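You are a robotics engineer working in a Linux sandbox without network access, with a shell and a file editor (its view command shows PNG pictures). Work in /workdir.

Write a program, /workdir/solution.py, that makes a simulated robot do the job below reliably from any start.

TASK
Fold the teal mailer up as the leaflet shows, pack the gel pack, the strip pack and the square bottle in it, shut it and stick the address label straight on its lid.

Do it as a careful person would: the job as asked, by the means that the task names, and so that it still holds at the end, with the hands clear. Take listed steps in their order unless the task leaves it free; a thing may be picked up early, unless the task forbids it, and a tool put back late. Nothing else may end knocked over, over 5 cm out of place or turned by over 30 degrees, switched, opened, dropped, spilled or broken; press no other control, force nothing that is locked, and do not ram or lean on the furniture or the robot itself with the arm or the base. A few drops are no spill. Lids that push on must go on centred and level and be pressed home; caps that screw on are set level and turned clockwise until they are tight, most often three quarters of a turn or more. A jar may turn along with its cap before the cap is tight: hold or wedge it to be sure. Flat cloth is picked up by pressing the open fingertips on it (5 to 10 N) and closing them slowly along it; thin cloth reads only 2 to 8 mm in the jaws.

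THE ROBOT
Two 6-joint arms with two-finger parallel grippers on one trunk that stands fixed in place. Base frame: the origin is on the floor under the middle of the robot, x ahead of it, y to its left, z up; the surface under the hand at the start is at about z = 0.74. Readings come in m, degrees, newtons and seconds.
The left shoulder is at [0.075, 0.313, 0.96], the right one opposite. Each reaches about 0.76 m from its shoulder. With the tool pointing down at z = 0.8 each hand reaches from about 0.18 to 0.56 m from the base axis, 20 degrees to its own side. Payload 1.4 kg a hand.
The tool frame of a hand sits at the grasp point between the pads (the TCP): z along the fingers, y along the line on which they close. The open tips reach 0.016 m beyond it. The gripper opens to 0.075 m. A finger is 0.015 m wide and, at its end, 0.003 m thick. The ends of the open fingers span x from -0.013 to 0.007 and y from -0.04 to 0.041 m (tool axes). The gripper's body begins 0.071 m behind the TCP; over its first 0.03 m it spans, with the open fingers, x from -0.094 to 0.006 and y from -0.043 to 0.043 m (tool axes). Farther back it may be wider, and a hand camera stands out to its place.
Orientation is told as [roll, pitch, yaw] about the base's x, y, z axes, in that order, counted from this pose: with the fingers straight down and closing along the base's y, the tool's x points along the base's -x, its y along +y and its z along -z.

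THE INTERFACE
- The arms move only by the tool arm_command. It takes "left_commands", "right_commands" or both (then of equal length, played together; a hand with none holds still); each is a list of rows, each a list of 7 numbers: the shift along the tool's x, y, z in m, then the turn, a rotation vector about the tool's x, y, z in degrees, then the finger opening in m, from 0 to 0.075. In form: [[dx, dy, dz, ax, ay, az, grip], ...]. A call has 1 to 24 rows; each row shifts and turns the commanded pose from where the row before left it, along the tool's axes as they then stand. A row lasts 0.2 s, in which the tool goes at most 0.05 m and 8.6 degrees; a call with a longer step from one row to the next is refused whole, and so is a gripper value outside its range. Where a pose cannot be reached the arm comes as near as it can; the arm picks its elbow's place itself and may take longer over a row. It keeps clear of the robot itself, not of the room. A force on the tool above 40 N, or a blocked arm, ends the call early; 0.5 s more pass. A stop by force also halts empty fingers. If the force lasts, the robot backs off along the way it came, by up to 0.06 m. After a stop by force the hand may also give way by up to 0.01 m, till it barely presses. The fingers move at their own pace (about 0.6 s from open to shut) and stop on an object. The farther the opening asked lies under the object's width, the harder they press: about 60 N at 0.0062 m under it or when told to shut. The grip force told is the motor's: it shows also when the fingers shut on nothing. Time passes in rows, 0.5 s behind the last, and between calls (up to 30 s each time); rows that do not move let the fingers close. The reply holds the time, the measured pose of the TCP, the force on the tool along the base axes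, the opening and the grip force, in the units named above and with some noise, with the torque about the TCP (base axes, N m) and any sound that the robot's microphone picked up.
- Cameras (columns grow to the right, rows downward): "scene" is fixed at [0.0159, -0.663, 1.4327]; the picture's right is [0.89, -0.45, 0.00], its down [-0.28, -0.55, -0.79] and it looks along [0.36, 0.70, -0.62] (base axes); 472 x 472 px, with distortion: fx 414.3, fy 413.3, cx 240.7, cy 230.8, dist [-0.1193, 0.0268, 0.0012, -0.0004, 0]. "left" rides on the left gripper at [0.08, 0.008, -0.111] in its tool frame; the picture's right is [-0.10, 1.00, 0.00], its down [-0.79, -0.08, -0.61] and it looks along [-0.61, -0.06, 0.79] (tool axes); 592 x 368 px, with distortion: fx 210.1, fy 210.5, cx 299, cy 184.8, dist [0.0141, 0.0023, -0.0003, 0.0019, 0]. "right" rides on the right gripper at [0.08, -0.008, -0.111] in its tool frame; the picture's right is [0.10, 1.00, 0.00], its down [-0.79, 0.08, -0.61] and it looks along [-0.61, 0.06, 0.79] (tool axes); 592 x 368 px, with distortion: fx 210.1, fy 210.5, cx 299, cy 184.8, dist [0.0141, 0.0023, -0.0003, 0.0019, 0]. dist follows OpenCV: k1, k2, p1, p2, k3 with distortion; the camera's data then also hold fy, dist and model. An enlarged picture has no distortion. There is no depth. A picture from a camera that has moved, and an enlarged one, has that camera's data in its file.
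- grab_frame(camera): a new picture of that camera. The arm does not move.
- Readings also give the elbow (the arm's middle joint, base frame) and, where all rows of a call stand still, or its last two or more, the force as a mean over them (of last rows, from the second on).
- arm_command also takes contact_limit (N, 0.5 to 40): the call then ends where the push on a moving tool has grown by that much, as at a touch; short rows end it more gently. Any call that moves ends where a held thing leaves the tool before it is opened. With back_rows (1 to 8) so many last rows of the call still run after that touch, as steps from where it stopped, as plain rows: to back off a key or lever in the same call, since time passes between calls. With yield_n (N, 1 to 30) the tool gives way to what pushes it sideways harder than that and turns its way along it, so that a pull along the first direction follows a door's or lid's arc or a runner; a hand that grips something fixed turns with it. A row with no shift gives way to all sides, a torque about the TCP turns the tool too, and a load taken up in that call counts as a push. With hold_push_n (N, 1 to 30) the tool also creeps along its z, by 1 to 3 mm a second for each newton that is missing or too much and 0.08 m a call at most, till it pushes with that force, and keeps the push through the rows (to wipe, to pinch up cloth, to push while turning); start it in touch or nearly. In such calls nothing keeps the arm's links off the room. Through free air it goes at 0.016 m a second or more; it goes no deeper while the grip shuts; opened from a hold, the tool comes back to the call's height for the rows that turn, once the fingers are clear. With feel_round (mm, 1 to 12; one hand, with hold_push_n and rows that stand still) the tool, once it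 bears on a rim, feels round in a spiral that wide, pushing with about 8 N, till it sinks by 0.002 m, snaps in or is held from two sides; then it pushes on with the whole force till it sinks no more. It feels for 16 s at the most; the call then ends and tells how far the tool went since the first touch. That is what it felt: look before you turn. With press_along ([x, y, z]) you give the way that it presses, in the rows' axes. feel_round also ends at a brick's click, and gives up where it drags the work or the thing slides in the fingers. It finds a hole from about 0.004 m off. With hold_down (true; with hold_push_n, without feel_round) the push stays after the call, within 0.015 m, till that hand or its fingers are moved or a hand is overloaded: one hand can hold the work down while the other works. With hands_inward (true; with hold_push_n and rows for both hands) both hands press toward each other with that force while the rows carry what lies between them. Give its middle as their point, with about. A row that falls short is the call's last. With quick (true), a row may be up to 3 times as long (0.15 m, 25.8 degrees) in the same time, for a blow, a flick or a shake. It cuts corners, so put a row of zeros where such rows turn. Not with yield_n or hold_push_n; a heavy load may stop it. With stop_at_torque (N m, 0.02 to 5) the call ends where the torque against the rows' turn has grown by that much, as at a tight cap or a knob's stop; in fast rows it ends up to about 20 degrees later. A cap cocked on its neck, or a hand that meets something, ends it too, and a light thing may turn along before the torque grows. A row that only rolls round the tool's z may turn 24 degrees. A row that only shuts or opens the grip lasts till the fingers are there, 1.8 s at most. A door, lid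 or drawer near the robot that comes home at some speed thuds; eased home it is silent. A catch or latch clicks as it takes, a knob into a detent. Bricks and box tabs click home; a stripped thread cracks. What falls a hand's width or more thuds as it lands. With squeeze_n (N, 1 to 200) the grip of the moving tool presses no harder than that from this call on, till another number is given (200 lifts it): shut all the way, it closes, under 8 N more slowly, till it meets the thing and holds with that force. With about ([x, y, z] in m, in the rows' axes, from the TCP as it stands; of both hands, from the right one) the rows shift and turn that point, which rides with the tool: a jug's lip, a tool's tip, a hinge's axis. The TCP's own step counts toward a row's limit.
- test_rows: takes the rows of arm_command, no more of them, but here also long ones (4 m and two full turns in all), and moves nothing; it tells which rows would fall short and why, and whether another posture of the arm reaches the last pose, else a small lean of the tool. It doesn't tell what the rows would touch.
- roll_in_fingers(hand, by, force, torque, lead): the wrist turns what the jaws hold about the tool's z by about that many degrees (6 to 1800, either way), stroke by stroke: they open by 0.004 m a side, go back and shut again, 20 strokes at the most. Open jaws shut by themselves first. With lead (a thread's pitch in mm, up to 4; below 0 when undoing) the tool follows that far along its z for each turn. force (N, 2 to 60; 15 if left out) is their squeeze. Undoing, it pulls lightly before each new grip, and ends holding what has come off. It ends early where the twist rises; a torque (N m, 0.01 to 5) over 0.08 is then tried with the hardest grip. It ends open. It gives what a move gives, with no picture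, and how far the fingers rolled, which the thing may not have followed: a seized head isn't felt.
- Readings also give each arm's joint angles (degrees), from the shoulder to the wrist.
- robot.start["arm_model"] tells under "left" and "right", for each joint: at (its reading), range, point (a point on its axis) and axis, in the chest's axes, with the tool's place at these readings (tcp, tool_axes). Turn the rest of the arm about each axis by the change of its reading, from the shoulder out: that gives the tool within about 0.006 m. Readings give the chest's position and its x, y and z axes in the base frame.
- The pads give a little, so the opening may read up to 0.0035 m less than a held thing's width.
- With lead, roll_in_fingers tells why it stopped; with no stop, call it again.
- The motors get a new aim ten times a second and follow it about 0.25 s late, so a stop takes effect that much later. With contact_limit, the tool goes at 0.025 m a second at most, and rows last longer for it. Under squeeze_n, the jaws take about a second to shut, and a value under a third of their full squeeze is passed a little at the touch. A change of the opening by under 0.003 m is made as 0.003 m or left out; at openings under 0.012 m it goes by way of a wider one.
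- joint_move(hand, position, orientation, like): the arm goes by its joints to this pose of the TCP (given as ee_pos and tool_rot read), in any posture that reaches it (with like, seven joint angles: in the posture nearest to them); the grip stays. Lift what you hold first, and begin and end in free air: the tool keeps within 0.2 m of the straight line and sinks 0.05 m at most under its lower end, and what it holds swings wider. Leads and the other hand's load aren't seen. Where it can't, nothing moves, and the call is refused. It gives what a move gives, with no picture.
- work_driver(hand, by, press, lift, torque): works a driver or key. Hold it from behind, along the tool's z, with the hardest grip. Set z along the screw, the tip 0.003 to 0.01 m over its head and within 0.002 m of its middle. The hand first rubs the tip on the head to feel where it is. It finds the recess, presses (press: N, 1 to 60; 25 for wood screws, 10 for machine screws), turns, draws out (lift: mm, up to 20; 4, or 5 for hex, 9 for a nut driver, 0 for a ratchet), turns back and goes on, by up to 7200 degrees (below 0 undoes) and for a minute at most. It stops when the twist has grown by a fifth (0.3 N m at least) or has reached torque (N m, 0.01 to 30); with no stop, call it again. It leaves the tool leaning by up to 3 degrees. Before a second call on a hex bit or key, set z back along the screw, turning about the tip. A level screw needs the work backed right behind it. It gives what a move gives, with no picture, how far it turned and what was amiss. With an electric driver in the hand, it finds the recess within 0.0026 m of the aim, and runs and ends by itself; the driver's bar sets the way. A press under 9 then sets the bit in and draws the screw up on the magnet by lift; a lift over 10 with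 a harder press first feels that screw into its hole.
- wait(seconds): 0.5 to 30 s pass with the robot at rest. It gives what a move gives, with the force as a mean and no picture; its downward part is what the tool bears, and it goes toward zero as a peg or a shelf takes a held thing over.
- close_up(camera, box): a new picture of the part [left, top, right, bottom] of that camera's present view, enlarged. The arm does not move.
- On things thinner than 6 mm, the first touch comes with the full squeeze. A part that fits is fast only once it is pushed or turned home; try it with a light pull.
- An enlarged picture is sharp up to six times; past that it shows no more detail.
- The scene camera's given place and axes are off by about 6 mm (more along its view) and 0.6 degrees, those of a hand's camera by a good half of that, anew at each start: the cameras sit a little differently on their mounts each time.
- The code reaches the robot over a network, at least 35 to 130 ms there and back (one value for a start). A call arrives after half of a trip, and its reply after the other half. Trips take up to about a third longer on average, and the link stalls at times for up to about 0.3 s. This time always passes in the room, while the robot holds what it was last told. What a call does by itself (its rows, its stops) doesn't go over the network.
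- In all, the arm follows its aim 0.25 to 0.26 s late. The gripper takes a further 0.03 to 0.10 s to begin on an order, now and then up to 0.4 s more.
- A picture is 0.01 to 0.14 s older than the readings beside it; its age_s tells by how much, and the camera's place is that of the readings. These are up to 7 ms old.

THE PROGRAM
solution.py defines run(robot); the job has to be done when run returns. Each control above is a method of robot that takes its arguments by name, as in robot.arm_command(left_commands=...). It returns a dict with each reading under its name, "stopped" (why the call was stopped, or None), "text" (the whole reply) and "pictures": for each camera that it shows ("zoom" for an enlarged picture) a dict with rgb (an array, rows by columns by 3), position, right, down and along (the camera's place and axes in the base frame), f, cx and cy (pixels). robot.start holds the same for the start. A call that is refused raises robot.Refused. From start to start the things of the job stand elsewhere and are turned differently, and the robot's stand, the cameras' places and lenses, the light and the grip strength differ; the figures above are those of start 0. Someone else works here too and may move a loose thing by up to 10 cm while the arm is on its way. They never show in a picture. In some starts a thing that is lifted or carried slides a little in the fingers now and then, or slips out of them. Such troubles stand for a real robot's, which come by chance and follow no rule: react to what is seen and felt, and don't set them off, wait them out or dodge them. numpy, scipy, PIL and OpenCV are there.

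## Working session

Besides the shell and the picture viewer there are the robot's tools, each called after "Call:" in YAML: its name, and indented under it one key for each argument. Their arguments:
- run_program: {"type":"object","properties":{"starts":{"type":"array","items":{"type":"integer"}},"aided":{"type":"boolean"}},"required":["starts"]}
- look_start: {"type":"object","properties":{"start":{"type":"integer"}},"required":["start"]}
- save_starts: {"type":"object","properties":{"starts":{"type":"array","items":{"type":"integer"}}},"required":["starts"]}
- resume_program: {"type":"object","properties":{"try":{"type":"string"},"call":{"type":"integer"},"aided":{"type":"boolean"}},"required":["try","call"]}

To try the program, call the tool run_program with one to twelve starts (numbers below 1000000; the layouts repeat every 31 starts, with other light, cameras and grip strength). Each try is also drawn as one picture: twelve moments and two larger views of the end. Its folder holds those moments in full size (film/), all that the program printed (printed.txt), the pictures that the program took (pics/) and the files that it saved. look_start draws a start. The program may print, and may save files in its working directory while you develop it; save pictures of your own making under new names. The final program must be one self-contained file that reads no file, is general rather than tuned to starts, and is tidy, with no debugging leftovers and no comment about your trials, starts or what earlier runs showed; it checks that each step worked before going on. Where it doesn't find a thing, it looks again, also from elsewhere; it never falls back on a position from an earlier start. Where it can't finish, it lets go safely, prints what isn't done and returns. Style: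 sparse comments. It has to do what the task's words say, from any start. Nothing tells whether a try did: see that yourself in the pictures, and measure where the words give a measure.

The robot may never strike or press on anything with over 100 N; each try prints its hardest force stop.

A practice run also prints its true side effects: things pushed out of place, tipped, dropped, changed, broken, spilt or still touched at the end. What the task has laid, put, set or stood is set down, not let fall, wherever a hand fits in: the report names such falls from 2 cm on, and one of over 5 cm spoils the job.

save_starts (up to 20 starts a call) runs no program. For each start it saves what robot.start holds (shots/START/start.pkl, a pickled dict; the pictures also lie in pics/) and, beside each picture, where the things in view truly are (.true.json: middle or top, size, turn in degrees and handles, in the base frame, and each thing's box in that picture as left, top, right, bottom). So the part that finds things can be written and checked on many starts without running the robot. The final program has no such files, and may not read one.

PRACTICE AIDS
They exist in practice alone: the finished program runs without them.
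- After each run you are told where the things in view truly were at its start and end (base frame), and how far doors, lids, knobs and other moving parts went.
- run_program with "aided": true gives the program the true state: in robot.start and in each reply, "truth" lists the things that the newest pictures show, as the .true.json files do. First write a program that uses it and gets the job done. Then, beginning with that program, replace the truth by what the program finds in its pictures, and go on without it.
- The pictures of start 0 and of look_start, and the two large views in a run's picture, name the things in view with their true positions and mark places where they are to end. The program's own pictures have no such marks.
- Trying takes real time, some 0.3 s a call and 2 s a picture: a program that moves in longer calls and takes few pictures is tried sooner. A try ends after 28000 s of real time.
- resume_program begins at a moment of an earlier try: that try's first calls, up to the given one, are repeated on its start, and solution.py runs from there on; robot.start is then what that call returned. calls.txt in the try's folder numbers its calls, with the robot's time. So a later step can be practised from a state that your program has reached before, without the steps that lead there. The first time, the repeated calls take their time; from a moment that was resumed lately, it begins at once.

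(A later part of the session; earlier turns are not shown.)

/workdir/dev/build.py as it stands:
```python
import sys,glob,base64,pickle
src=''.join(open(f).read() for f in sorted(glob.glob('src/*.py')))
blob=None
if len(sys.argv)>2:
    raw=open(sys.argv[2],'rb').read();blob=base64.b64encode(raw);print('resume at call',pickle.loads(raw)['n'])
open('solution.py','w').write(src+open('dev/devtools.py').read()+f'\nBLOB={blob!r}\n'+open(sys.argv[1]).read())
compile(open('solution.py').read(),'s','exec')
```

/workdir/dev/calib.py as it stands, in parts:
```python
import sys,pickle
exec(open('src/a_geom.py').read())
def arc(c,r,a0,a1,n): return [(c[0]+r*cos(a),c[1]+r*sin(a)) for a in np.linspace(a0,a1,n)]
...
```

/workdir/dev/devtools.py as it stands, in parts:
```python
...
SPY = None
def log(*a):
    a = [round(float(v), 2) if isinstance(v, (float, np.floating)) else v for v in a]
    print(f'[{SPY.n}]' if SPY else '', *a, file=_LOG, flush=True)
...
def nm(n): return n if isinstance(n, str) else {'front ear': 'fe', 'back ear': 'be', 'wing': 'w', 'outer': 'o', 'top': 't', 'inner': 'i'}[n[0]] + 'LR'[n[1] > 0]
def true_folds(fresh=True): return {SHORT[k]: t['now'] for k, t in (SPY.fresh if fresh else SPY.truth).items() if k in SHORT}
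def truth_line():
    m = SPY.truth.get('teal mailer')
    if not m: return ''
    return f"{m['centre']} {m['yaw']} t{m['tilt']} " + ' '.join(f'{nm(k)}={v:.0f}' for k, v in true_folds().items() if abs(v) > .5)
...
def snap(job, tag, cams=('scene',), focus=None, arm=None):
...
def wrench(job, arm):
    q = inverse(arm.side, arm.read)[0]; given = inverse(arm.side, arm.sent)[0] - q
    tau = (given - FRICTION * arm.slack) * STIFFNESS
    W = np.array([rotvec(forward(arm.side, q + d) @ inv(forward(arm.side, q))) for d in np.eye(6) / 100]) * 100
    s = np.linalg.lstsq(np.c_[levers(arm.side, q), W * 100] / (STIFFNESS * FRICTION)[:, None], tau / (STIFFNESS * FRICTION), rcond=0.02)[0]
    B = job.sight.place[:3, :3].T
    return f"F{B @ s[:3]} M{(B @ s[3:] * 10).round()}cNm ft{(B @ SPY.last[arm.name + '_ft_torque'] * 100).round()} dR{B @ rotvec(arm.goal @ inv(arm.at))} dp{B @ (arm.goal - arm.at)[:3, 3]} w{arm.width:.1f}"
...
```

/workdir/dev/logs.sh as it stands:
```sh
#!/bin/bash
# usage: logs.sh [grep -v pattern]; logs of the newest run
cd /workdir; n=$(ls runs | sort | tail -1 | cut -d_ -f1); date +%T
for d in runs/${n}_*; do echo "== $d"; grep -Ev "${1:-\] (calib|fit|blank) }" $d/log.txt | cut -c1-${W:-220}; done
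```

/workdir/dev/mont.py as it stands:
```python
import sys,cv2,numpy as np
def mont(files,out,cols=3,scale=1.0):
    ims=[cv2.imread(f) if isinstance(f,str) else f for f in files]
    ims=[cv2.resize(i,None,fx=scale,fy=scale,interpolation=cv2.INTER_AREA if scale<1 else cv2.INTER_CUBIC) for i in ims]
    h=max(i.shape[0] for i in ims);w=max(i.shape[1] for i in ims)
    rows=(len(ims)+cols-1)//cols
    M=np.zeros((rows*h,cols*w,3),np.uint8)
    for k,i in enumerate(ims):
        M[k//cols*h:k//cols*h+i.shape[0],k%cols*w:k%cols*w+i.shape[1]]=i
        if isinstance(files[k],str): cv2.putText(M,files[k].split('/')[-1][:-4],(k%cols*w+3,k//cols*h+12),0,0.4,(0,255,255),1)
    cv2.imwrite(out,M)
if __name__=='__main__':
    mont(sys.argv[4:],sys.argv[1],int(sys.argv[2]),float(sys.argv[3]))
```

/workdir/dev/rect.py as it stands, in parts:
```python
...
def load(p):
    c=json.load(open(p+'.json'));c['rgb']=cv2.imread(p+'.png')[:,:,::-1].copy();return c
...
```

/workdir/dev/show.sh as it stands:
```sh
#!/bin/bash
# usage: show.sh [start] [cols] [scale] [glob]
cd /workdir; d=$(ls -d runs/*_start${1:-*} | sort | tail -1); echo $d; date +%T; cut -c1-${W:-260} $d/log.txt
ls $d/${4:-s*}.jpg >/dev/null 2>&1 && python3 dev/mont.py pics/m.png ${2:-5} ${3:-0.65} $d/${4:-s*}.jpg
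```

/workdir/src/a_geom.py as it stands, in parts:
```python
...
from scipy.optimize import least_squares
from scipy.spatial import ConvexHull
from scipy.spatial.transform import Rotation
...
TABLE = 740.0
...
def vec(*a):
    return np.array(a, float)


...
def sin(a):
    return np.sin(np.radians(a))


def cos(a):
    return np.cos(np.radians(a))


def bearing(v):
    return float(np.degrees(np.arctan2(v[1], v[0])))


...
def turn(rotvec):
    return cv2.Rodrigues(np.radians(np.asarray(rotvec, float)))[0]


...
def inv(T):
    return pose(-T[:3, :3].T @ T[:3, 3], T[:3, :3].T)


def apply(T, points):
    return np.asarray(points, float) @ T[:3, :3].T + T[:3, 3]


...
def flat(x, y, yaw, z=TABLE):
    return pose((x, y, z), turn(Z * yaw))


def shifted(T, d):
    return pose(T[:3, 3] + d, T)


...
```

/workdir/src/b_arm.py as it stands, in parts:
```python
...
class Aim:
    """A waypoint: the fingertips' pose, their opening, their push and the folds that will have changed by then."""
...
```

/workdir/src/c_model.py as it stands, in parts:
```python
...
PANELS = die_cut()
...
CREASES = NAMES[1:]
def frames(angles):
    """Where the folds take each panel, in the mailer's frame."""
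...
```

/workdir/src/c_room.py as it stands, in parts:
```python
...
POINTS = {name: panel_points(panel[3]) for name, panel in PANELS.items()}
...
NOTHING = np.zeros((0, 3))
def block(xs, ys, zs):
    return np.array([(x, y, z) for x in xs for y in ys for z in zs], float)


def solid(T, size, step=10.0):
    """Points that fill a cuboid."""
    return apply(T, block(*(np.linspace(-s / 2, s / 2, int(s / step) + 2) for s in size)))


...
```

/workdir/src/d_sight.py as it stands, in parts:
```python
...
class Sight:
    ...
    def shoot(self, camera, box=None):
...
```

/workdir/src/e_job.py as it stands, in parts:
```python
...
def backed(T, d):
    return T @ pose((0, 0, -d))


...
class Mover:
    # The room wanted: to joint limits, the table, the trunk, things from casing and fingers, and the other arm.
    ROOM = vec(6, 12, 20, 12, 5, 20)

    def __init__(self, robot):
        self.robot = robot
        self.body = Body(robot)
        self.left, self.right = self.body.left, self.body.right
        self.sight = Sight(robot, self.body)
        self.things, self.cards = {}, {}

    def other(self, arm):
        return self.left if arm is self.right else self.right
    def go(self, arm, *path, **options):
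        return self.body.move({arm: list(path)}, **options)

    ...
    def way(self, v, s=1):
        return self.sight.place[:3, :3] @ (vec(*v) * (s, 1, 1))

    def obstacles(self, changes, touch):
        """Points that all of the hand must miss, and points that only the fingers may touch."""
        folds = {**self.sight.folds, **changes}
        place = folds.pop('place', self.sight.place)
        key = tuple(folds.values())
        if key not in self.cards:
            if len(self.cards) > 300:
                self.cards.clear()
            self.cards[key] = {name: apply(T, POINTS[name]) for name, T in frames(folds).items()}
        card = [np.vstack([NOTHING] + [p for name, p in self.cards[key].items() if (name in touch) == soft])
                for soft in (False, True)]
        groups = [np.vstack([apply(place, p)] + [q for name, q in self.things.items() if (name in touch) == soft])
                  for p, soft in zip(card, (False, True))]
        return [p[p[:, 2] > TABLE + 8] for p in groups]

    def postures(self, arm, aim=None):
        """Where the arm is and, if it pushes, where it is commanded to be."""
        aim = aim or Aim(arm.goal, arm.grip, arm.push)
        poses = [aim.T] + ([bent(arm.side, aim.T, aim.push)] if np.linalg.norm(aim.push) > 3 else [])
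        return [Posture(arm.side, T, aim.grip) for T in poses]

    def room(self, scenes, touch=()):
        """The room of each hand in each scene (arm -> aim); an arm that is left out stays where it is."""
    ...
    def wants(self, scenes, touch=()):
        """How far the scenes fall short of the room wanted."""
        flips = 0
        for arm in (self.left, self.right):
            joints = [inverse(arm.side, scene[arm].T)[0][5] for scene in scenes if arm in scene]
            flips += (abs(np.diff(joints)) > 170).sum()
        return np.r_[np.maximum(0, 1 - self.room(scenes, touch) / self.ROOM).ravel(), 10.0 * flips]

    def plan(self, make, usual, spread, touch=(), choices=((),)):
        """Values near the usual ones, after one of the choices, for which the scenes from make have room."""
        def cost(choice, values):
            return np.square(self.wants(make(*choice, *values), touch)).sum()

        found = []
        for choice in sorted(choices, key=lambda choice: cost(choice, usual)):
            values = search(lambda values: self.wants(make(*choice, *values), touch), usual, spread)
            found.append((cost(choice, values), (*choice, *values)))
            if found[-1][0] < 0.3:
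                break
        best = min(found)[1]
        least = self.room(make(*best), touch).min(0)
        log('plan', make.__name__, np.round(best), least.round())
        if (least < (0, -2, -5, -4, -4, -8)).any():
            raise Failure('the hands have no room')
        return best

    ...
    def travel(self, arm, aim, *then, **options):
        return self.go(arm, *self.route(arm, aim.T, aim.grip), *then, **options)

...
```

Call:
run_program:
  starts: [7,0]
  aided: true

```text
start 7: the program ran to its end; ended at 116 s after 76 calls; force stops 0; side effects: none; picture: runs/040_start7/film.png
truly, at the start (base frame, m): teal mailer middle [0.366, -0.105, 0.742], turned -28.0 degrees; gel pack middle [0.497, 0.347, 0.748], turned 65.0 degrees; teal mailer inside top [0.368, -0.102, 0.743], turned -28.0 degrees; strip pack middle [0.275, 0.154, 0.748], turned 10.0 degrees; square bottle middle [0.325, 0.263, 0.755], turned 125.0 degrees; address label middle [0.476, -0.406, 0.815], turned -72.0 degrees; teal mailer front wall middle [0.328, -0.178, 0.742], turned to -0.0 degrees (shut 90.0, open 0.0); teal mailer left outer wall middle [0.254, -0.046, 0.742], turned to -0.1 degrees (shut 90.0, open 0.0); teal mailer left front ear middle [0.223, -0.122, 0.742], turned to -0.0 degrees (shut 90.0, open 0.0); teal mailer back wall middle [0.405, -0.032, 0.742], turned to -0.1 degrees (shut 90.0, open 0.0); teal mailer left wall top middle [0.225, -0.03, 0.742], turned to -0.0 degrees (shut 90.0, open 0.0); teal mailer left back ear middle [0.3, 0.022, 0.742], turned to -0.0 degrees (shut 90.0, open 0.0); teal mailer left inner wall middle [0.197, -0.016, 0.741], turned to -0.0 degrees (shut 90.0, open 0.0); teal mailer right outer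 wall middle [0.479, -0.165, 0.742], turned to -0.0 degrees (shut 90.0, open 0.0); teal mailer right front ear middle [0.433, -0.233, 0.742], turned to -0.0 degrees (shut 90.0, open 0.0); teal mailer lid middle [0.444, 0.04, 0.742], turned to -0.0 degrees (shut 90.0, open 0.0)
truly, at the end (base frame, m): teal mailer middle [0.367, -0.105, 0.742], turned -28.0 degrees; gel pack middle [0.497, 0.347, 0.748], turned 65.0 degrees; teal mailer inside top [0.368, -0.101, 0.743], turned -28.0 degrees; strip pack middle [0.275, 0.154, 0.748], turned 10.0 degrees; square bottle middle [0.325, 0.263, 0.755], turned 125.0 degrees; address label middle [0.476, -0.406, 0.815], turned -72.0 degrees; teal mailer front wall middle [0.328, -0.178, 0.742], turned to 0.9 degrees (shut 90.0, open 0.0); teal mailer right front ear middle [0.434, -0.232, 0.742], turned to 0.0 degrees (shut 90.0, open 0.0); teal mailer left front ear middle [0.224, -0.122, 0.742], turned to 0.0 degrees (shut 90.0, open 0.0); teal mailer left lid wing middle [0.347, 0.092, 0.742], turned to 0.0 degrees (shut 90.0, open 0.0); label feeder middle [0.512, -0.395, 0.777], turned -72.0 degrees; teal mailer right outer wall middle [0.479, -0.164, 0.742], turned to 0.0 degrees (shut 90.0, open 0.0); teal mailer right wall top middle [0.508, -0.179, 0.742], turned to -0.0 degrees (shut 90.0, open 0.0); teal mailer tuck flap middle [0.479, 0.11, 0.742], turned to 1.3 degrees (shut 90.0, open 0.0); teal mailer left outer wall middle [0.254, -0.045, 0.742], turned to 0.0 degrees (shut 90.0, open 0.0); teal mailer left back ear middle [0.299, 0.023, 0.742], turned to 0.1 degrees (shut 90.0, open 0.0)
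truly, parts that move: teal mailer front wall turns from 90 (shut) to 0 (open) degrees: -0 at the start, -0 to 6.9 on the way, 0.9 at the end; teal mailer left outer wall turns from 90 (shut) to 0 (open) degrees: -0.1 at the start, -0.1 to 0 on the way, 0 at the end; teal mailer left front ear turns from 90 (shut) to 0 (open) degrees: -0 at the start, -0 to -0 on the way, 0 at the end; teal mailer back wall turns from 90 (shut) to 0 (open) degrees: -0.1 at the start, -0.1 to 0.1 on the way, -0 at the end; teal mailer left wall top turns from 90 (shut) to 0 (open) degrees: -0 at the start, -0 to -0 on the way, -0 at the end; teal mailer left back ear turns from 90 (shut) to 0 (open) degrees: -0 at the start, -0 to 0.1 on the way, 0.1 at the end; teal mailer left inner wall turns from 90 (shut) to 0 (open) degrees: -0 at the start, -0 to -0 on the way, -0 at the end; teal mailer right outer wall turns from 90 (shut) to 0 (open) degrees: -0 at the start, -0 to -0 on the way, 0 at the end

start 0: the program ran to its end; ended at 112 s after 77 calls; force stops 0; side effects: none; picture: runs/040_start0/film.png
truly, at the start (base frame, m): teal mailer middle [0.364, 0.006, 0.741], turned -101.0 degrees; gel pack middle [0.546, 0.207, 0.748], turned 161.0 degrees; teal mailer inside top [0.367, 0.005, 0.743], turned -101.0 degrees; strip pack middle [0.404, 0.346, 0.748], turned -76.0 degrees; square bottle middle [0.312, 0.286, 0.755], turned 113.0 degrees; address label middle [0.407, -0.37, 0.815], turned -76.0 degrees; teal mailer right outer wall middle [0.339, -0.119, 0.741], turned to -0.0 degrees (shut 90.0, open 0.0); teal mailer right front ear middle [0.261, -0.095, 0.741], turned to -0.0 degrees (shut 90.0, open 0.0); teal mailer right wall top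 middle [0.333, -0.151, 0.741], turned to 0.0 degrees (shut 90.0, open 0.0); teal mailer front wall middle [0.282, 0.022, 0.741], turned to 0.0 degrees (shut 90.0, open 0.0); teal mailer right inner wall middle [0.327, -0.182, 0.741], turned to 0.0 degrees (shut 90.0, open 0.0); teal mailer right back ear middle [0.421, -0.126, 0.741], turned to 0.0 degrees (shut 90.0, open 0.0); teal mailer back wall middle [0.445, -0.01, 0.741], turned to -0.0 degrees (shut 90.0, open 0.0); teal mailer right lid wing middle [0.505, -0.132, 0.741], turned to 0.0 degrees (shut 90.0, open 0.0); teal mailer lid middle [0.525, -0.025, 0.741], turned to -0.0 degrees (shut 90.0, open 0.0); teal mailer left front ear middle [0.306, 0.138, 0.741], turned to -0.0 degrees (shut 90.0, open 0.0)
truly, at the end (base frame, m): teal mailer middle [0.363, 0.006, 0.742], turned -101.0 degrees; gel pack middle [0.546, 0.207, 0.748], turned 161.0 degrees; teal mailer inside top [0.367, 0.005, 0.743], turned -101.0 degrees; strip pack middle [0.404, 0.346, 0.748], turned -76.0 degrees; square bottle middle [0.312, 0.286, 0.755], turned 113.0 degrees; address label middle [0.407, -0.37, 0.815], turned -76.0 degrees; teal mailer right inner wall middle [0.327, -0.182, 0.742], turned to -0.0 degrees (shut 90.0, open 0.0); label feeder middle [0.443, -0.361, 0.777], turned -76.0 degrees; teal mailer left inner wall middle [0.399, 0.194, 0.742], turned to -0.0 degrees (shut 90.0, open 0.0); teal mailer right wall top middle [0.333, -0.151, 0.742], turned to -0.0 degrees (shut 90.0, open 0.0); teal mailer left front ear middle [0.305, 0.138, 0.742], turned to 0.0 degrees (shut 90.0, open 0.0); teal mailer left wall top middle [0.393, 0.163, 0.742], turned to -0.0 degrees (shut 90.0, open 0.0); teal mailer right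 outer wall middle [0.339, -0.119, 0.742], turned to 0.0 degrees (shut 90.0, open 0.0); teal mailer left outer wall middle [0.387, 0.131, 0.742], turned to 0.0 degrees (shut 90.0, open 0.0); teal mailer right front ear middle [0.26, -0.095, 0.742], turned to 0.0 degrees (shut 90.0, open 0.0); teal mailer right back ear middle [0.421, -0.126, 0.742], turned to 0.0 degrees (shut 90.0, open 0.0)
truly, parts that move: teal mailer right outer wall turns from 90 (shut) to 0 (open) degrees: -0 at the start, -0 to -0 on the way, 0 at the end; teal mailer right front ear turns from 90 (shut) to 0 (open) degrees: -0 at the start, -0 to -0 on the way, 0 at the end; teal mailer right wall top turns from 90 (shut) to 0 (open) degrees: 0 at the start, 0 to 0 on the way, -0 at the end; teal mailer front wall turns from 90 (shut) to 0 (open) degrees: 0 at the start, 0 to 0 on the way, 0 at the end; teal mailer right inner wall turns from 90 (shut) to 0 (open) degrees: 0 at the start, 0 to 0 on the way, -0 at the end; teal mailer right back ear turns from 90 (shut) to 0 (open) degrees: 0 at the start, 0 to 0 on the way, 0 at the end; teal mailer back wall turns from 90 (shut) to 0 (open) degrees: -0 at the start, -0 to -0 on the way, -0 at the end; teal mailer right lid wing turns from 90 (shut) to 0 (open) degrees: 0 at the start, 0 to 4.3 on the way, 1.3 at the end
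```

```bash
cd /workdir; W=150 dev/logs.sh '\] (calib|fit|blank) |^  '
```

```text
21:30:36
== runs/040_start0
[24] SAVED cal
[24] plan sweeping [  1.   3.   6.   2.  18.  30.  25. -13.   1. -19.  20. -36.] [  6.  33. 191.  50.  50.  21.]
[27] look right 0.07 [0. 0. 0.] 0.0
[28] engaged -0 [-4.   0.8 -7.6] r at [137.4 169.9  -7.7] goal [137.5 174.   -0.1] F [-3.6  0.7 -2.6] w 0.0
[30] 9 13.0 3 off -4 x -28 [-5. -1. -2.] [0.364, 0.006, 0.742] -101.0 
[31] 22.0 15.0 4 off -4 x 21 [-5. -1.  2.] [0.364, 0.006, 0.742] -101.0 
[32] 24.0 48.0 0 off -19 x -145 [-3. -0.  2.] [0.364, 0.006, 0.742] -101.0 
[34] engaged 0 [1.6 2.9 7.6] r at [134.2 170.9  -0.7] goal [137.3 169.9  -8.4] F [-4.4  0.  -5.1] w 0.0
[35] 22 23.0 1 off -7 x -7 [-1.  0.  2.] [0.364, 0.006, 0.742] -101.0 
[36] 37.0 60.0 1 off -4 x -166 [-0.  0.  2.] [0.364, 0.006, 0.742] -101.0 
[37] 74.0 82.0 1 off 1 x -221 [-0.  0.  0.] [0.364, 0.006, 0.742] -101.0 
[38] 96.0 103.0 1 off 2 x -270 [-1.  0. -1.] [0.364, 0.006, 0.742] -101.0 
[39] 117.0 123.0 1 off -1 x -311 [-0. -0. -1.] [0.364, 0.006, 0.742] -101.0 
[40] 137.0 139.0 1 off 2 x -325 [-1.  0. -2.] [0.364, 0.006, 0.742] -101.0 
[41] mid [0.364, 0.006, 0.742] -101.0 t0 wR=1 | 
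[43] free 1 [0.363, 0.006, 0.742] -101.0 t0 
[44] 153.0 157.0 1 off -0 x -353 [-1.  0. -2.] [0.363, 0.006, 0.742] -101.0 
[45] 171.0 186.0 1 off -3 x -456 [-2.  1. -3.] [0.363, 0.006, 0.742] -101.0 
[46] flat [0.363, 0.006, 0.742] -101.0 t0 wR=1 | 
[48] rest [0.363, 0.006, 0.742] -101.0 t0 wR=1
[50] look scene 0.72 [-0.  -0.3 -0. ] -0.15
[50] SAVED wing
[50] plan sweeping [ -1.  12.  16.   8.  18.  29.  20. -12.   1.  13.  21.  38.] [  6.  35. 210.  50.  50.  20.]
[53] look left 0.06 [0. 0. 0.] 0.0
[54] engaged 0 [-5.1  0.2 -0.5] l at [-136.7  168.9   -0.9] goal [-137.5  174.    -0.3] F [ 3.9  1.5 -4.8] w 0.0
[56] 9 11.0 9 off -1 x -14 [ 6.  0. -1.] [0.363, 0.006, 0.742] -101.0 
[57] 20.0 19.0 17 off -1 x -7 [6. 0. 0.] [0.363, 0.006, 0.742] -101.0 
[58] 28.0 21.0 18 off -1 x 41 [ 6. -1.  3.] [0.363, 0.006, 0.742] -101.0 
[59] 29 97.0 3 off -21 x -429 [0. 0. 2.] [0.363, 0.006, 0.742] -101.0 
[61] engaged 2 [-5.2  0.9  0.7] l at [-136.5  163.7   -0.6] goal [-136.6  168.9   -1.3] F [ 4.2  0.6 -3.6] w 0.0
[62] 22 15.0 8 off 3 x 48 [ 4. -0.  1.] [0.363, 0.006, 0.742] -101.0 
[63] 29.0 25.0 16 off 4 x 76 [ 5. -1.  2.] [0.363, 0.006, 0.742] -101.0 
[64] 39.0 30.0 20 off 4 x 138 [ 8. -0.  2.] [0.363, 0.006, 0.742] -101.0 
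[65] 44.0 34.0 25 off 5 x 207 [10.  0.  1.] [0.363, 0.006, 0.742] -101.0 
[66] 48.0 63.0 55 off 12 x 104 [11.  1. -2.] [0.363, 0.006, 0.742] -101.0 
[67] 77.0 141.0 52 off 11 x -339 [-0.  0.  2.] [0.363, 0.006, 0.742] -101.0 
[68] mid [0.363, 0.006, 0.742] -101.0 t0 wL=52 wR=1 | 
[70] free 52 [0.363, 0.006, 0.742] -101.0 t0 
[71] 155.0 157.0 52 off 0 x -353 [ 0.  1. -2.] [0.363, 0.006, 0.742] -101.0 
[72] 171.0 174.0 52 off -3 x -373 [ 1.  0. -2.] [0.363, 0.006, 0.742] -101.0 
[73] flat [0.363, 0.006, 0.742] -101.0 t0 wL=52 wR=1 | 
[75] rest [0.363, 0.006, 0.742] -101.0 t0 wL=52 wR=1
[77] end [0.363, 0.006, 0.742] -101.0 t0  | 
[77] real 146.12 cpu 12.23
== runs/040_start7
[24] SAVED cal
[24] plan sweeping [ -1.   7.  23.   4.  18.  30.  19. -17.   4. -15.  18.  62.] [ 41.  35. 122.  50.  50.  20.]
[27] look left 0.9 [-0.4  0.8  0. ] -0.06
[28] engaged -0 [-2.3 -1.7  0.2] l at [ -1.3 266.9  -1.8] goal [ -0.  269.5  -2. ] F [ 0.1 -3.3 -2.4] w 0.0
[30] 9 5.0 3 off -3 x 31 [-1. -8.  3.] [0.366, -0.105, 0.742] -28.0 
[31] 14.0 13.0 9 off -3 x 39 [-0. -9.  3.] [0.366, -0.105, 0.742] -28.0 
[32] 22.0 15.0 11 off -3 x 94 [-1. -9.  4.] [0.366, -0.105, 0.742] -28.0 
[33] 24.0 118.0 0 off -28 x -640 [-1. -0.  4.] [0.367, -0.106, 0.742] -28.0 
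[35] engaged -0 [-1.4  0.3  1.3] l at [ -2.6 266.4  -1.1] goal [ -1.3 266.8  -2.4] F [ 0.2 -3.9 -2.8] w 0.0
[36] 22 57.0 1 off -17 x -273 [-0. -0.  2.] [0.367, -0.106, 0.742] -28.0 
[37] 71.0 77.0 1 off -4 x -320 [0. 1. 2.] [0.367, -0.106, 0.742] -28.0 
[38] 91.0 98.0 1 off -5 x -375 [-1.  0.  2.] [0.367, -0.106, 0.742] -28.0 
[39] 112.0 122.0 1 off -3 x -453 [0. 0. 0.] [0.367, -0.106, 0.742] -28.0 
[40] 136.0 145.0 1 off -2 x -523 [ 1. -0. -1.] [0.367, -0.106, 0.742] -28.0 
[41] mid [0.367, -0.106, 0.742] -28.0 t0 flap=1 | 
[43] free 1 [0.367, -0.106, 0.742] -28.0 t0 
[44] 159.0 163.0 1 off -1 x -554 [ 0. -1. -2.] [0.367, -0.106, 0.742] -28.0 
[45] 175 178.0 1 off -1 x -577 [ 1. -1. -3.] [0.367, -0.106, 0.742] -28.0 
[46] flat [0.367, -0.106, 0.742] -28.0 t0 flap=1 | 
[48] rest [0.367, -0.106, 0.742] -28.0 t0 flap=1
[50] look scene 0.62 [ 0.3 -1.  -0. ] 0.15
[50] SAVED flap
[50] plan sweeping [  1.   6.  19.   3.  17.  37.  28.  -8.   2. -19.  18. -79.] [47. 22. 66. 50. 50. 20.]
[53] look right 0.69 [-0.8 -0.9 -0. ] 0.24
[54] engaged 0 [ 2.3  0.7 -0.2] r at [  26.7 -112.1   -0.3] goal [  25.  -113.8   -0.1] F [-0.5  3.4 -2.3] w 0.0
[56] 9 8.0 7 off -2 x 10 [0. 9. 5.] [0.367, -0.106, 0.741] -28.0 
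[57] 17.0 81.0 0 off -31 x -621 [0. 1. 4.] [0.367, -0.106, 0.741] -28.0 
[59] engaged 0 [ 1.9 -0.3  0.6] r at [  28.5 -111.4   -0.3] goal [  26.7 -112.    -0.9] F [-0.6  4.3 -3.1] w 0.0
[60] 22 54.0 1 off -9 x -315 [0. 1. 2.] [0.367, -0.105, 0.741] -28.0 
[61] 68.0 71.0 1 off 0 x -345 [ 0. -0.  1.] [0.367, -0.105, 0.741] -28.0 
[62] 85.0 87.0 1 off 1 x -364 [ 0. -1.  2.] [0.367, -0.105, 0.741] -28.0 
[63] 101.0 104.0 1 off 1 x -394 [-0.  0.  1.] [0.367, -0.105, 0.741] -28.0 
[64] 118.0 121.0 1 off -1 x -424 [-0.  0. -0.] [0.367, -0.105, 0.741] -28.0 
[65] 135.0 137.0 1 off -3 x -443 [-0.  0. -1.] [0.367, -0.105, 0.741] -28.0 
[66] 143 149.0 1 off -4 x -502 [-0.  0. -1.] [0.367, -0.105, 0.741] -28.0 
[67] mid [0.367, -0.105, 0.741] -28.0 t0 front=1 | 
[69] free 1 [0.366, -0.105, 0.742] -28.0 t0 
[70] 163.0 170.0 1 off -4 x -571 [-1.  0. -1.] [0.366, -0.105, 0.742] -28.0 
[71] 175 176.0 1 off -2 x -581 [-1.  1. -2.] [0.367, -0.105, 0.742] -28.0 
[72] flat [0.367, -0.105, 0.742] -28.0 t0 front=1 | 
[74] rest [0.367, -0.105, 0.742] -28.0 t0 front=1
[76] end [0.367, -0.105, 0.742] -28.0 t0 front=1 flap=1 | 
[76] real 150.36 cpu 14.11
```

```bash
cd /workdir; cp src/f_fold.py dev/old_sweep.py; cat > src/f_fold.py <<'E'
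# ---------------------------------------------------------------- folding

def family(name):
    """A panel and all that hangs on it."""
    return [name] + [n for child in CREASES if PANELS[child][0] == name for n in family(child)]


class Pinch:
    """Where the fingertips hold a panel: this far along its crease and from it, slanting toward the crease's end."""

    def __init__(self, name, along, radius, slant, flip):
        _, at, out, _ = PANELS[name]
        side = abs(np.cross(out, Z))
        z = -out * cos(slant) - side * sin(slant)
        self.name, self.flip = name, flip
        self.local = pose(at + side * along + out * radius, np.c_[np.cross(flip * Z, z), flip * Z, z])

    def pose(self, place, folds):
        return place @ frames(folds)[self.name] @ self.local

    def open(self, T, width, behind=None):
        """The open hand round the panel, the finger behind the panel this far from it."""
        behind = width / 2 if behind is None else behind
        return Aim(T @ pose(Y * self.flip * (width / 2 - behind)), width)


class Folder(Mover):
    def arm_at(self, s):
        return self.right if s > 0 else self.left


class Job(Folder):
    pass
E
cat > exp/e27.py <<'E'
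def experiment(job):
    R=job.right;S=job.sight;pl=S.place
    def mk(flip,slant):
        p=Pinch('front',45,20,slant,flip)
        return [{R:Aim(p.pose(pl,{'front':a}),3,folds={'front':a})} for a in (45,75,105)]
    flip,slant=job.plan(mk,(15,),(15,),family('front'),((1,),(-1,)))
    p=Pinch('front',45,20,slant,flip);P=lambda a:p.pose(pl,{'front':a})
    out=job.way(-Y)
    top=shifted(P(45),out*12+Z*2)
    low=p.open(shifted(top,-Z*48),75,2)
    job.travel(R,Aim(backed(low.T,55),75),low,speed=100)
    snap(job,'low',('scene','right'),((0,-60,0),120))
    job.go(R,p.open(top,40,2),Aim(top,0),rest=3,speed=60)
    snap(job,'pinch',('scene','right'),((0,-60,0),120),R)
    def crank(*angles,push=8):
        job.go(R,*[Aim(P(a),0,-Z*push) for a in angles],speed=80,rest=1)
    def measure(tag,a):
        job.go(R,Aim(P(a),0),Aim(P(a),36),rest=2);S.shoot('scene');log(tag,truth_line())
    crank(45);snap(job,'45',('scene',),((0,-60,0),120),R)
    for hold,rest in ((0,50),(0,50),(10,55),(30,60),(120,65),(300,70)):
        crank(75,100);S.shoot('scene');log('peak',truth_line(),wrench(job,R)[:60])
        for k in range(0,hold,30): SPY.wait(seconds=min(30,hold))
        if hold: S.shoot('scene');log('held',truth_line(),wrench(job,R)[:60])
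        crank(80,push=5);measure(hold,rest)
        if hold==300:
            for k in range(3): SPY.wait(seconds=30);S.shoot('scene');log('later',truth_line())
        else: job.go(R,Aim(P(rest),0),rest=3)
E
python3 dev/build.py exp/e27.py runs/030_start6/state_cal.pkl
```

```text
resume at call 24
```

Call:
resume_program:
  try: "030_start6"
  call: 24
  aided: true

```text
start 6: the program ran to its end; ended at 650 s after 70 calls; force stops 0; side effects: wj mailer right front ear is still touched; picture: runs/041_start6/film.png
truly, at the start (base frame, m): teal mailer middle [0.43, -0.059, 0.741], turned -93.0 degrees; gel pack middle [0.517, 0.254, 0.748], turned 119.0 degrees; teal mailer inside top [0.434, -0.059, 0.743], turned -93.0 degrees; strip pack middle [0.413, 0.264, 0.748], turned 61.0 degrees; square bottle middle [0.606, 0.359, 0.755], turned 9.0 degrees; address label middle [0.503, -0.371, 0.815], turned -95.0 degrees; teal mailer right front ear middle [0.343, -0.173, 0.741], turned to -0.0 degrees (shut 90.0, open 0.0); teal mailer front wall middle [0.348, -0.055, 0.741], turned to -0.0 degrees (shut 90.0, open 0.0); teal mailer right outer wall middle [0.424, -0.186, 0.741], turned to -0.0 degrees (shut 90.0, open 0.0); teal mailer right wall top middle [0.422, -0.218, 0.741], turned to 0.0 degrees (shut 90.0, open 0.0); teal mailer right inner wall middle [0.421, -0.25, 0.741], turned to 0.0 degrees (shut 90.0, open 0.0); teal mailer left front ear middle [0.354, 0.064, 0.741], turned to -0.0 degrees (shut 90.0, open 0.0); teal mailer right back ear middle [0.506, -0.181, 0.741], turned to 0.0 degrees (shut 90.0, open 0.0); teal mailer back wall middle [0.513, -0.063, 0.741], turned to -0.0 degrees (shut 90.0, open 0.0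); teal mailer left outer wall middle [0.436, 0.069, 0.741], turned to -0.0 degrees (shut 90.0, open 0.0); teal mailer left wall top middle [0.438, 0.101, 0.741], turned to 0.0 degrees (shut 90.0, open 0.0)
truly, at the end (base frame, m): teal mailer middle [0.471, -0.014, 0.742], turned -94.0 degrees; gel pack middle [0.517, 0.256, 0.748], turned 119.0 degrees; teal mailer inside top [0.475, -0.015, 0.743], turned -94.0 degrees; strip pack middle [0.413, 0.264, 0.748], turned 61.0 degrees; square bottle middle [0.606, 0.359, 0.755], turned 9.0 degrees; address label middle [0.503, -0.371, 0.815], turned -95.0 degrees; teal mailer right front ear middle [0.391, -0.127, 0.763], turned to 0.0 degrees (shut 90.0, open 0.0); teal mailer front wall middle [0.399, -0.009, 0.763], turned to 49.9 degrees (shut 90.0, open 0.0); teal mailer right outer wall middle [0.462, -0.142, 0.742], turned to 0.4 degrees (shut 90.0, open 0.0); teal mailer right wall top middle [0.459, -0.174, 0.742], turned to 0.1 degrees (shut 90.0, open 0.0); teal mailer right inner wall middle [0.457, -0.206, 0.742], turned to 0.1 degrees (shut 90.0, open 0.0); teal mailer right back ear middle [0.544, -0.139, 0.742], turned to 1.0 degrees (shut 90.0, open 0.0); teal mailer back wall middle [0.554, -0.02, 0.742], turned to -0.0 degrees (shut 90.0, open 0.0); teal mailer left front ear middle [0.408, 0.109, 0.763], turned to 0.0 degrees (shut 90.0, open 0.0); teal mailer left outer wall middle [0.48, 0.113, 0.742], turned to -0.0 degrees (shut 90.0, open 0.0); teal mailer right lid wing middle [0.628, -0.134, 0.742], turned to 1.0 degrees (shut 90.0, open 0.0)
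truly, parts that move: teal mailer right front ear turns from 90 (shut) to 0 (open) degrees: -0 at the start, -0 to -0 on the way, 0 at the end; teal mailer front wall turns from 90 (shut) to 0 (open) degrees: -0 at the start, -0 to 91.8 on the way, 49.9 at the end; teal mailer right outer wall turns from 90 (shut) to 0 (open) degrees: -0 at the start, -0 to 0.7 on the way, 0.4 at the end; teal mailer right wall top turns from 90 (shut) to 0 (open) degrees: 0 at the start, 0 to 0.1 on the way, 0.1 at the end; teal mailer right inner wall turns from 90 (shut) to 0 (open) degrees: 0 at the start, 0 to 0.1 on the way, 0.1 at the end; teal mailer left front ear turns from 90 (shut) to 0 (open) degrees: -0 at the start, -0 to -0 on the way, 0 at the end; teal mailer right back ear turns from 90 (shut) to 0 (open) degrees: 0 at the start, 0 to 1.2 on the way, 1 at the end; teal mailer back wall turns from 90 (shut) to 0 (open) degrees: -0 at the start, -0.2 to 0.1 on the way, -0 at the end
```

```bash
cd /workdir; dev/show.sh 6 5 0.6
```

```text
runs/041_start6
21:49:57
[1] plan mk [-1. 15.] [26. 31. 44. 50. 50. 50.]
[4] low [0.43, -0.059, 0.741] -93.0 t0  | 
[7] pinch [0.455, -0.062, 0.742] -93.0 t0 front=39 oR=1 beR=1 | r at [ 44.2 -69.4  30.7] goal [ 45.  -80.1  17.6] F [-0.6 -2.3 -1.7] w 2.4
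[9] 45 [0.465, -0.06, 0.741] -94.0 t0 front=37 oR=1 beR=1 | r at [ 44.6 -59.3  27.9] goal [ 45.  -68.1  15.6] F [ -2.2   5.5 -16.5] w 2.6
[11] peak [0.478, -0.058, 0.741] -94.0 t0 front=88 beR=1 F[ -0.1  -0.7 -18.1] M[-35.  65.  13.]cNm ft[ 33. -28. -12.]
[14] 0 [0.474, -0.057, 0.742] -94.0 t0 front=39 beR=1
[17] peak [0.479, -0.048, 0.741] -95.0 t0 front=89 beR=1 F[ -0.8  -1.3 -18.1] M[-15.  30.  24.]cNm ft[ 24.  -1. -30.]
[20] 0 [0.475, -0.05, 0.742] -94.0 t0 front=37 beR=1
[23] peak [0.479, -0.037, 0.741] -95.0 t0 front=89 oR=1 beR=1 wR=1 F[  0.3  -0.8 -18. ] M[-24.  47.  28.]cNm ft[ 25. -10. -29.]
[25] held [0.479, -0.037, 0.741] -95.0 t0 front=89 oR=1 beR=1 wR=1 F[  0.3  -0.8 -18. ] M[-24.  47.  28.]cNm ft[ 22. -16. -27.]
[28] 10 [0.475, -0.039, 0.742] -94.0 t0 front=41 oR=1 beR=1
[31] peak [0.476, -0.031, 0.741] -95.0 t0 front=91 oR=1 beR=1 wR=1 F[ -0.4  -1.1 -17.6] M[-14.  29.  23.]cNm ft[ 27. -11. -24.]
[33] held [0.476, -0.03, 0.741] -95.0 t0 front=91 oR=1 beR=1 wR=1 F[ -0.4  -1.1 -17.6] M[-14.  29.  23.]cNm ft[ 18.  -8. -18.]
[36] 30 [0.474, -0.031, 0.742] -95.0 t0 front=51 oR=1 beR=1
[39] peak [0.476, -0.021, 0.741] -94.0 t0 front=90 oR=1 beR=1 wR=1 F[  0.3  -1.  -16.6] M[-24.  45.  18.]cNm ft[ 21.  -9. -20.]
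[44] held [0.476, -0.021, 0.741] -94.0 t0 front=91 beR=1 wR=1 F[  0.3  -1.  -16.6] M[-24.  45.  18.]cNm ft[ 20.  -8. -11.]
[47] 120 [0.476, -0.021, 0.742] -94.0 t0 front=50 beR=1 wR=1
[50] peak [0.472, -0.016, 0.742] -95.0 t0 front=91 beR=1 wR=1 F[  0.1  -1.  -16.6] M[-21.  44.  28.]cNm ft[ 26.  -2. -15.]
[61] held [0.471, -0.015, 0.742] -94.0 t0 front=92 beR=1 wR=1 F[  0.1  -1.  -16.6] M[-21.  44.  28.]cNm ft[ 22.  -4. -13.]
[64] 300 [0.471, -0.014, 0.742] -94.0 t0 front=53 beR=1 wR=1
[66] later [0.471, -0.014, 0.742] -94.0 t0 front=53 beR=1 wR=1
[68] later [0.471, -0.014, 0.742] -94.0 t0 front=51 beR=1 wR=1
[70] later [0.471, -0.014, 0.742] -94.0 t0 front=50 beR=1 wR=1
[70] real 1009.13 cpu 2.51
```

```bash
cd /workdir; python3 - <<'E'
p='src/e_job.py';s=open(p).read()
s=s.replace('''    ROOM = vec(6, 12, 20, 12, 5, 20)
''','''    ROOM = vec(6, 12, 20, 12, 5, 20)
    edge = 0.0
''')
a=s.index('    def obstacles(');b=s.index('    def postures(')
s=s[:a]+'''    def card(self, changes):
        """Points on each panel after these changes to the folds and the place."""
        folds = {**self.sight.folds, **changes}
        place = folds.pop('place', self.sight.place)
        key = tuple(folds.values())
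        if key not in self.cards:
            if len(self.cards) > 300:
                self.cards.clear()
            self.cards[key] = {name: apply(T, POINTS[name]) for name, T in frames(folds).items()}
        return {name: apply(place, points) for name, points in self.cards[key].items()}

    def obstacles(self, changes, touch):
        """Points that all of the hand must miss, and points that only the fingers may touch."""
        parts = {**self.card(changes), **self.things}
        groups = [np.vstack([NOTHING] + [p for name, p in parts.items() if (name in touch) == soft])
                  for soft in (False, True)]
        return [p[p[:, 2] > TABLE + 8] for p in groups]

    def crowding(self, changes):
        """How far the mailer would fall short of room to the things, the trunk and the table's edge."""
        card = np.vstack(list(self.card(changes).values()))[::3]
        gaps = [cKDTree(points).query(card, distance_upper_bound=60)[0].min() for points in self.things.values()]
        gaps += [card[:, 0].min() - 150, apply(changes['place'], block((-70, 70), (-54, 54), (0,)))[:, 0].min() - self.edge + 15]
        return np.maximum(0, 1 - np.array(gaps) / 25)

'''+s[b:]
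s=s.replace('''        return np.r_[np.maximum(0, 1 - self.room(scenes, touch) / self.ROOM).ravel(), 10.0 * flips]''','''        moved = [self.crowding(aim.folds) for scene in scenes for aim in scene.values() if 'place' in aim.folds]
        return np.r_[np.ravel(moved), np.maximum(0, 1 - self.room(scenes, touch) / self.ROOM).ravel(), 10.0 * flips]''')
s=s.replace("log('plan', make.__name__, np.round(best), least.round())","log('plan', make.__name__, np.round(best), least.round(), min(found)[0])")
open(p,'w').write(s)
p='src/a_geom.py';s=open(p).read()
s=s.replace("import ConvexHull","import ConvexHull, cKDTree")
open(p,'w').write(s)
p='dev/devtools.py';s=open(p).read()
s+='''def true_things(job, edge):
    job.edge = edge
    for n, size in (('gel pack', (90, 48, 17)), ('strip pack', (85, 36, 17)), ('square bottle', (85, 30, 30))):
        t = SPY.truth.get(n)
        if t: job.things[n] = solid(pose(np.array(t['centre']) * 1000, turn(Z * t['yaw'])), size)
    t = SPY.truth['address label']; T = pose(np.array(t['centre']) * 1000, turn(Z * t['yaw']))
    job.things['feeder'] = solid(T @ pose((0, 25, -37)), (120, 143, 75), 15)
def err(job):
    m = SPY.truth['teal mailer']; d = inv(flat(m['centre'][0] * 1000, m['centre'][1] * 1000, m['yaw'])) @ job.sight.place
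    f = job.sight.folds
    return f"err {d[:3, 3]} {bearing(d[:, 0]):.1f} " + ' '.join(f'{nm(k)}={v:.0f}({f[k] - v:+.0f})' for k, v in true_folds(False).items() if abs(v) > 3 or abs(f[k] - v) > 3)
'''
open(p,'w').write(s)
E
python3 - <<'E'
import json,glob
for f in glob.glob('/workdir/shots/6/pics/*scene.true.json'):
    d=json.load(open(f)); d=d if isinstance(d,list) else d.get('things',d)
    for t in d:
        if 'mailer' not in t['name'] or t['name'] in('teal mailer','teal mailer inside'): print(t)
E
```

```text
{'name': 'teal mailer', 'centre': [0.43, -0.059, 0.741], 'size': [0.196, 0.108, 0.003], 'yaw': -93.0, 'tilt': 0, 'foot_top_z': [0.74, 0.743], 'box': [233, 219, 292, 285]}
{'name': 'gel pack', 'centre': [0.517, 0.254, 0.748], 'size': [0.09, 0.048, 0.017], 'yaw': 119.0, 'tilt': 0, 'foot_top_z': [0.74, 0.757], 'box': [182, 326, 209, 366]}
{'name': 'teal mailer inside', 'top': [0.434, -0.059, 0.743], 'size': [0.152, 0.081], 'yaw': -93.0}
{'name': 'strip pack', 'centre': [0.413, 0.264, 0.748], 'size': [0.085, 0.036, 0.017], 'yaw': 61.0, 'tilt': 0, 'foot_top_z': [0.74, 0.757], 'box': [219, 343, 256, 381]}
{'name': 'square bottle', 'centre': [0.606, 0.359, 0.755], 'size': [0.085, 0.03, 0.03], 'yaw': 9.0, 'tilt': 0, 'foot_top_z': [0.74, 0.77], 'box': [121, 367, 163, 387]}
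{'name': 'address label', 'centre': [0.503, -0.371, 0.815], 'size': [0.092, 0.092, 0.0], 'yaw': -95.0, 'tilt': 0, 'foot_top_z': [0.814, 0.816], 'box': [245, 140, 283, 165]}
```

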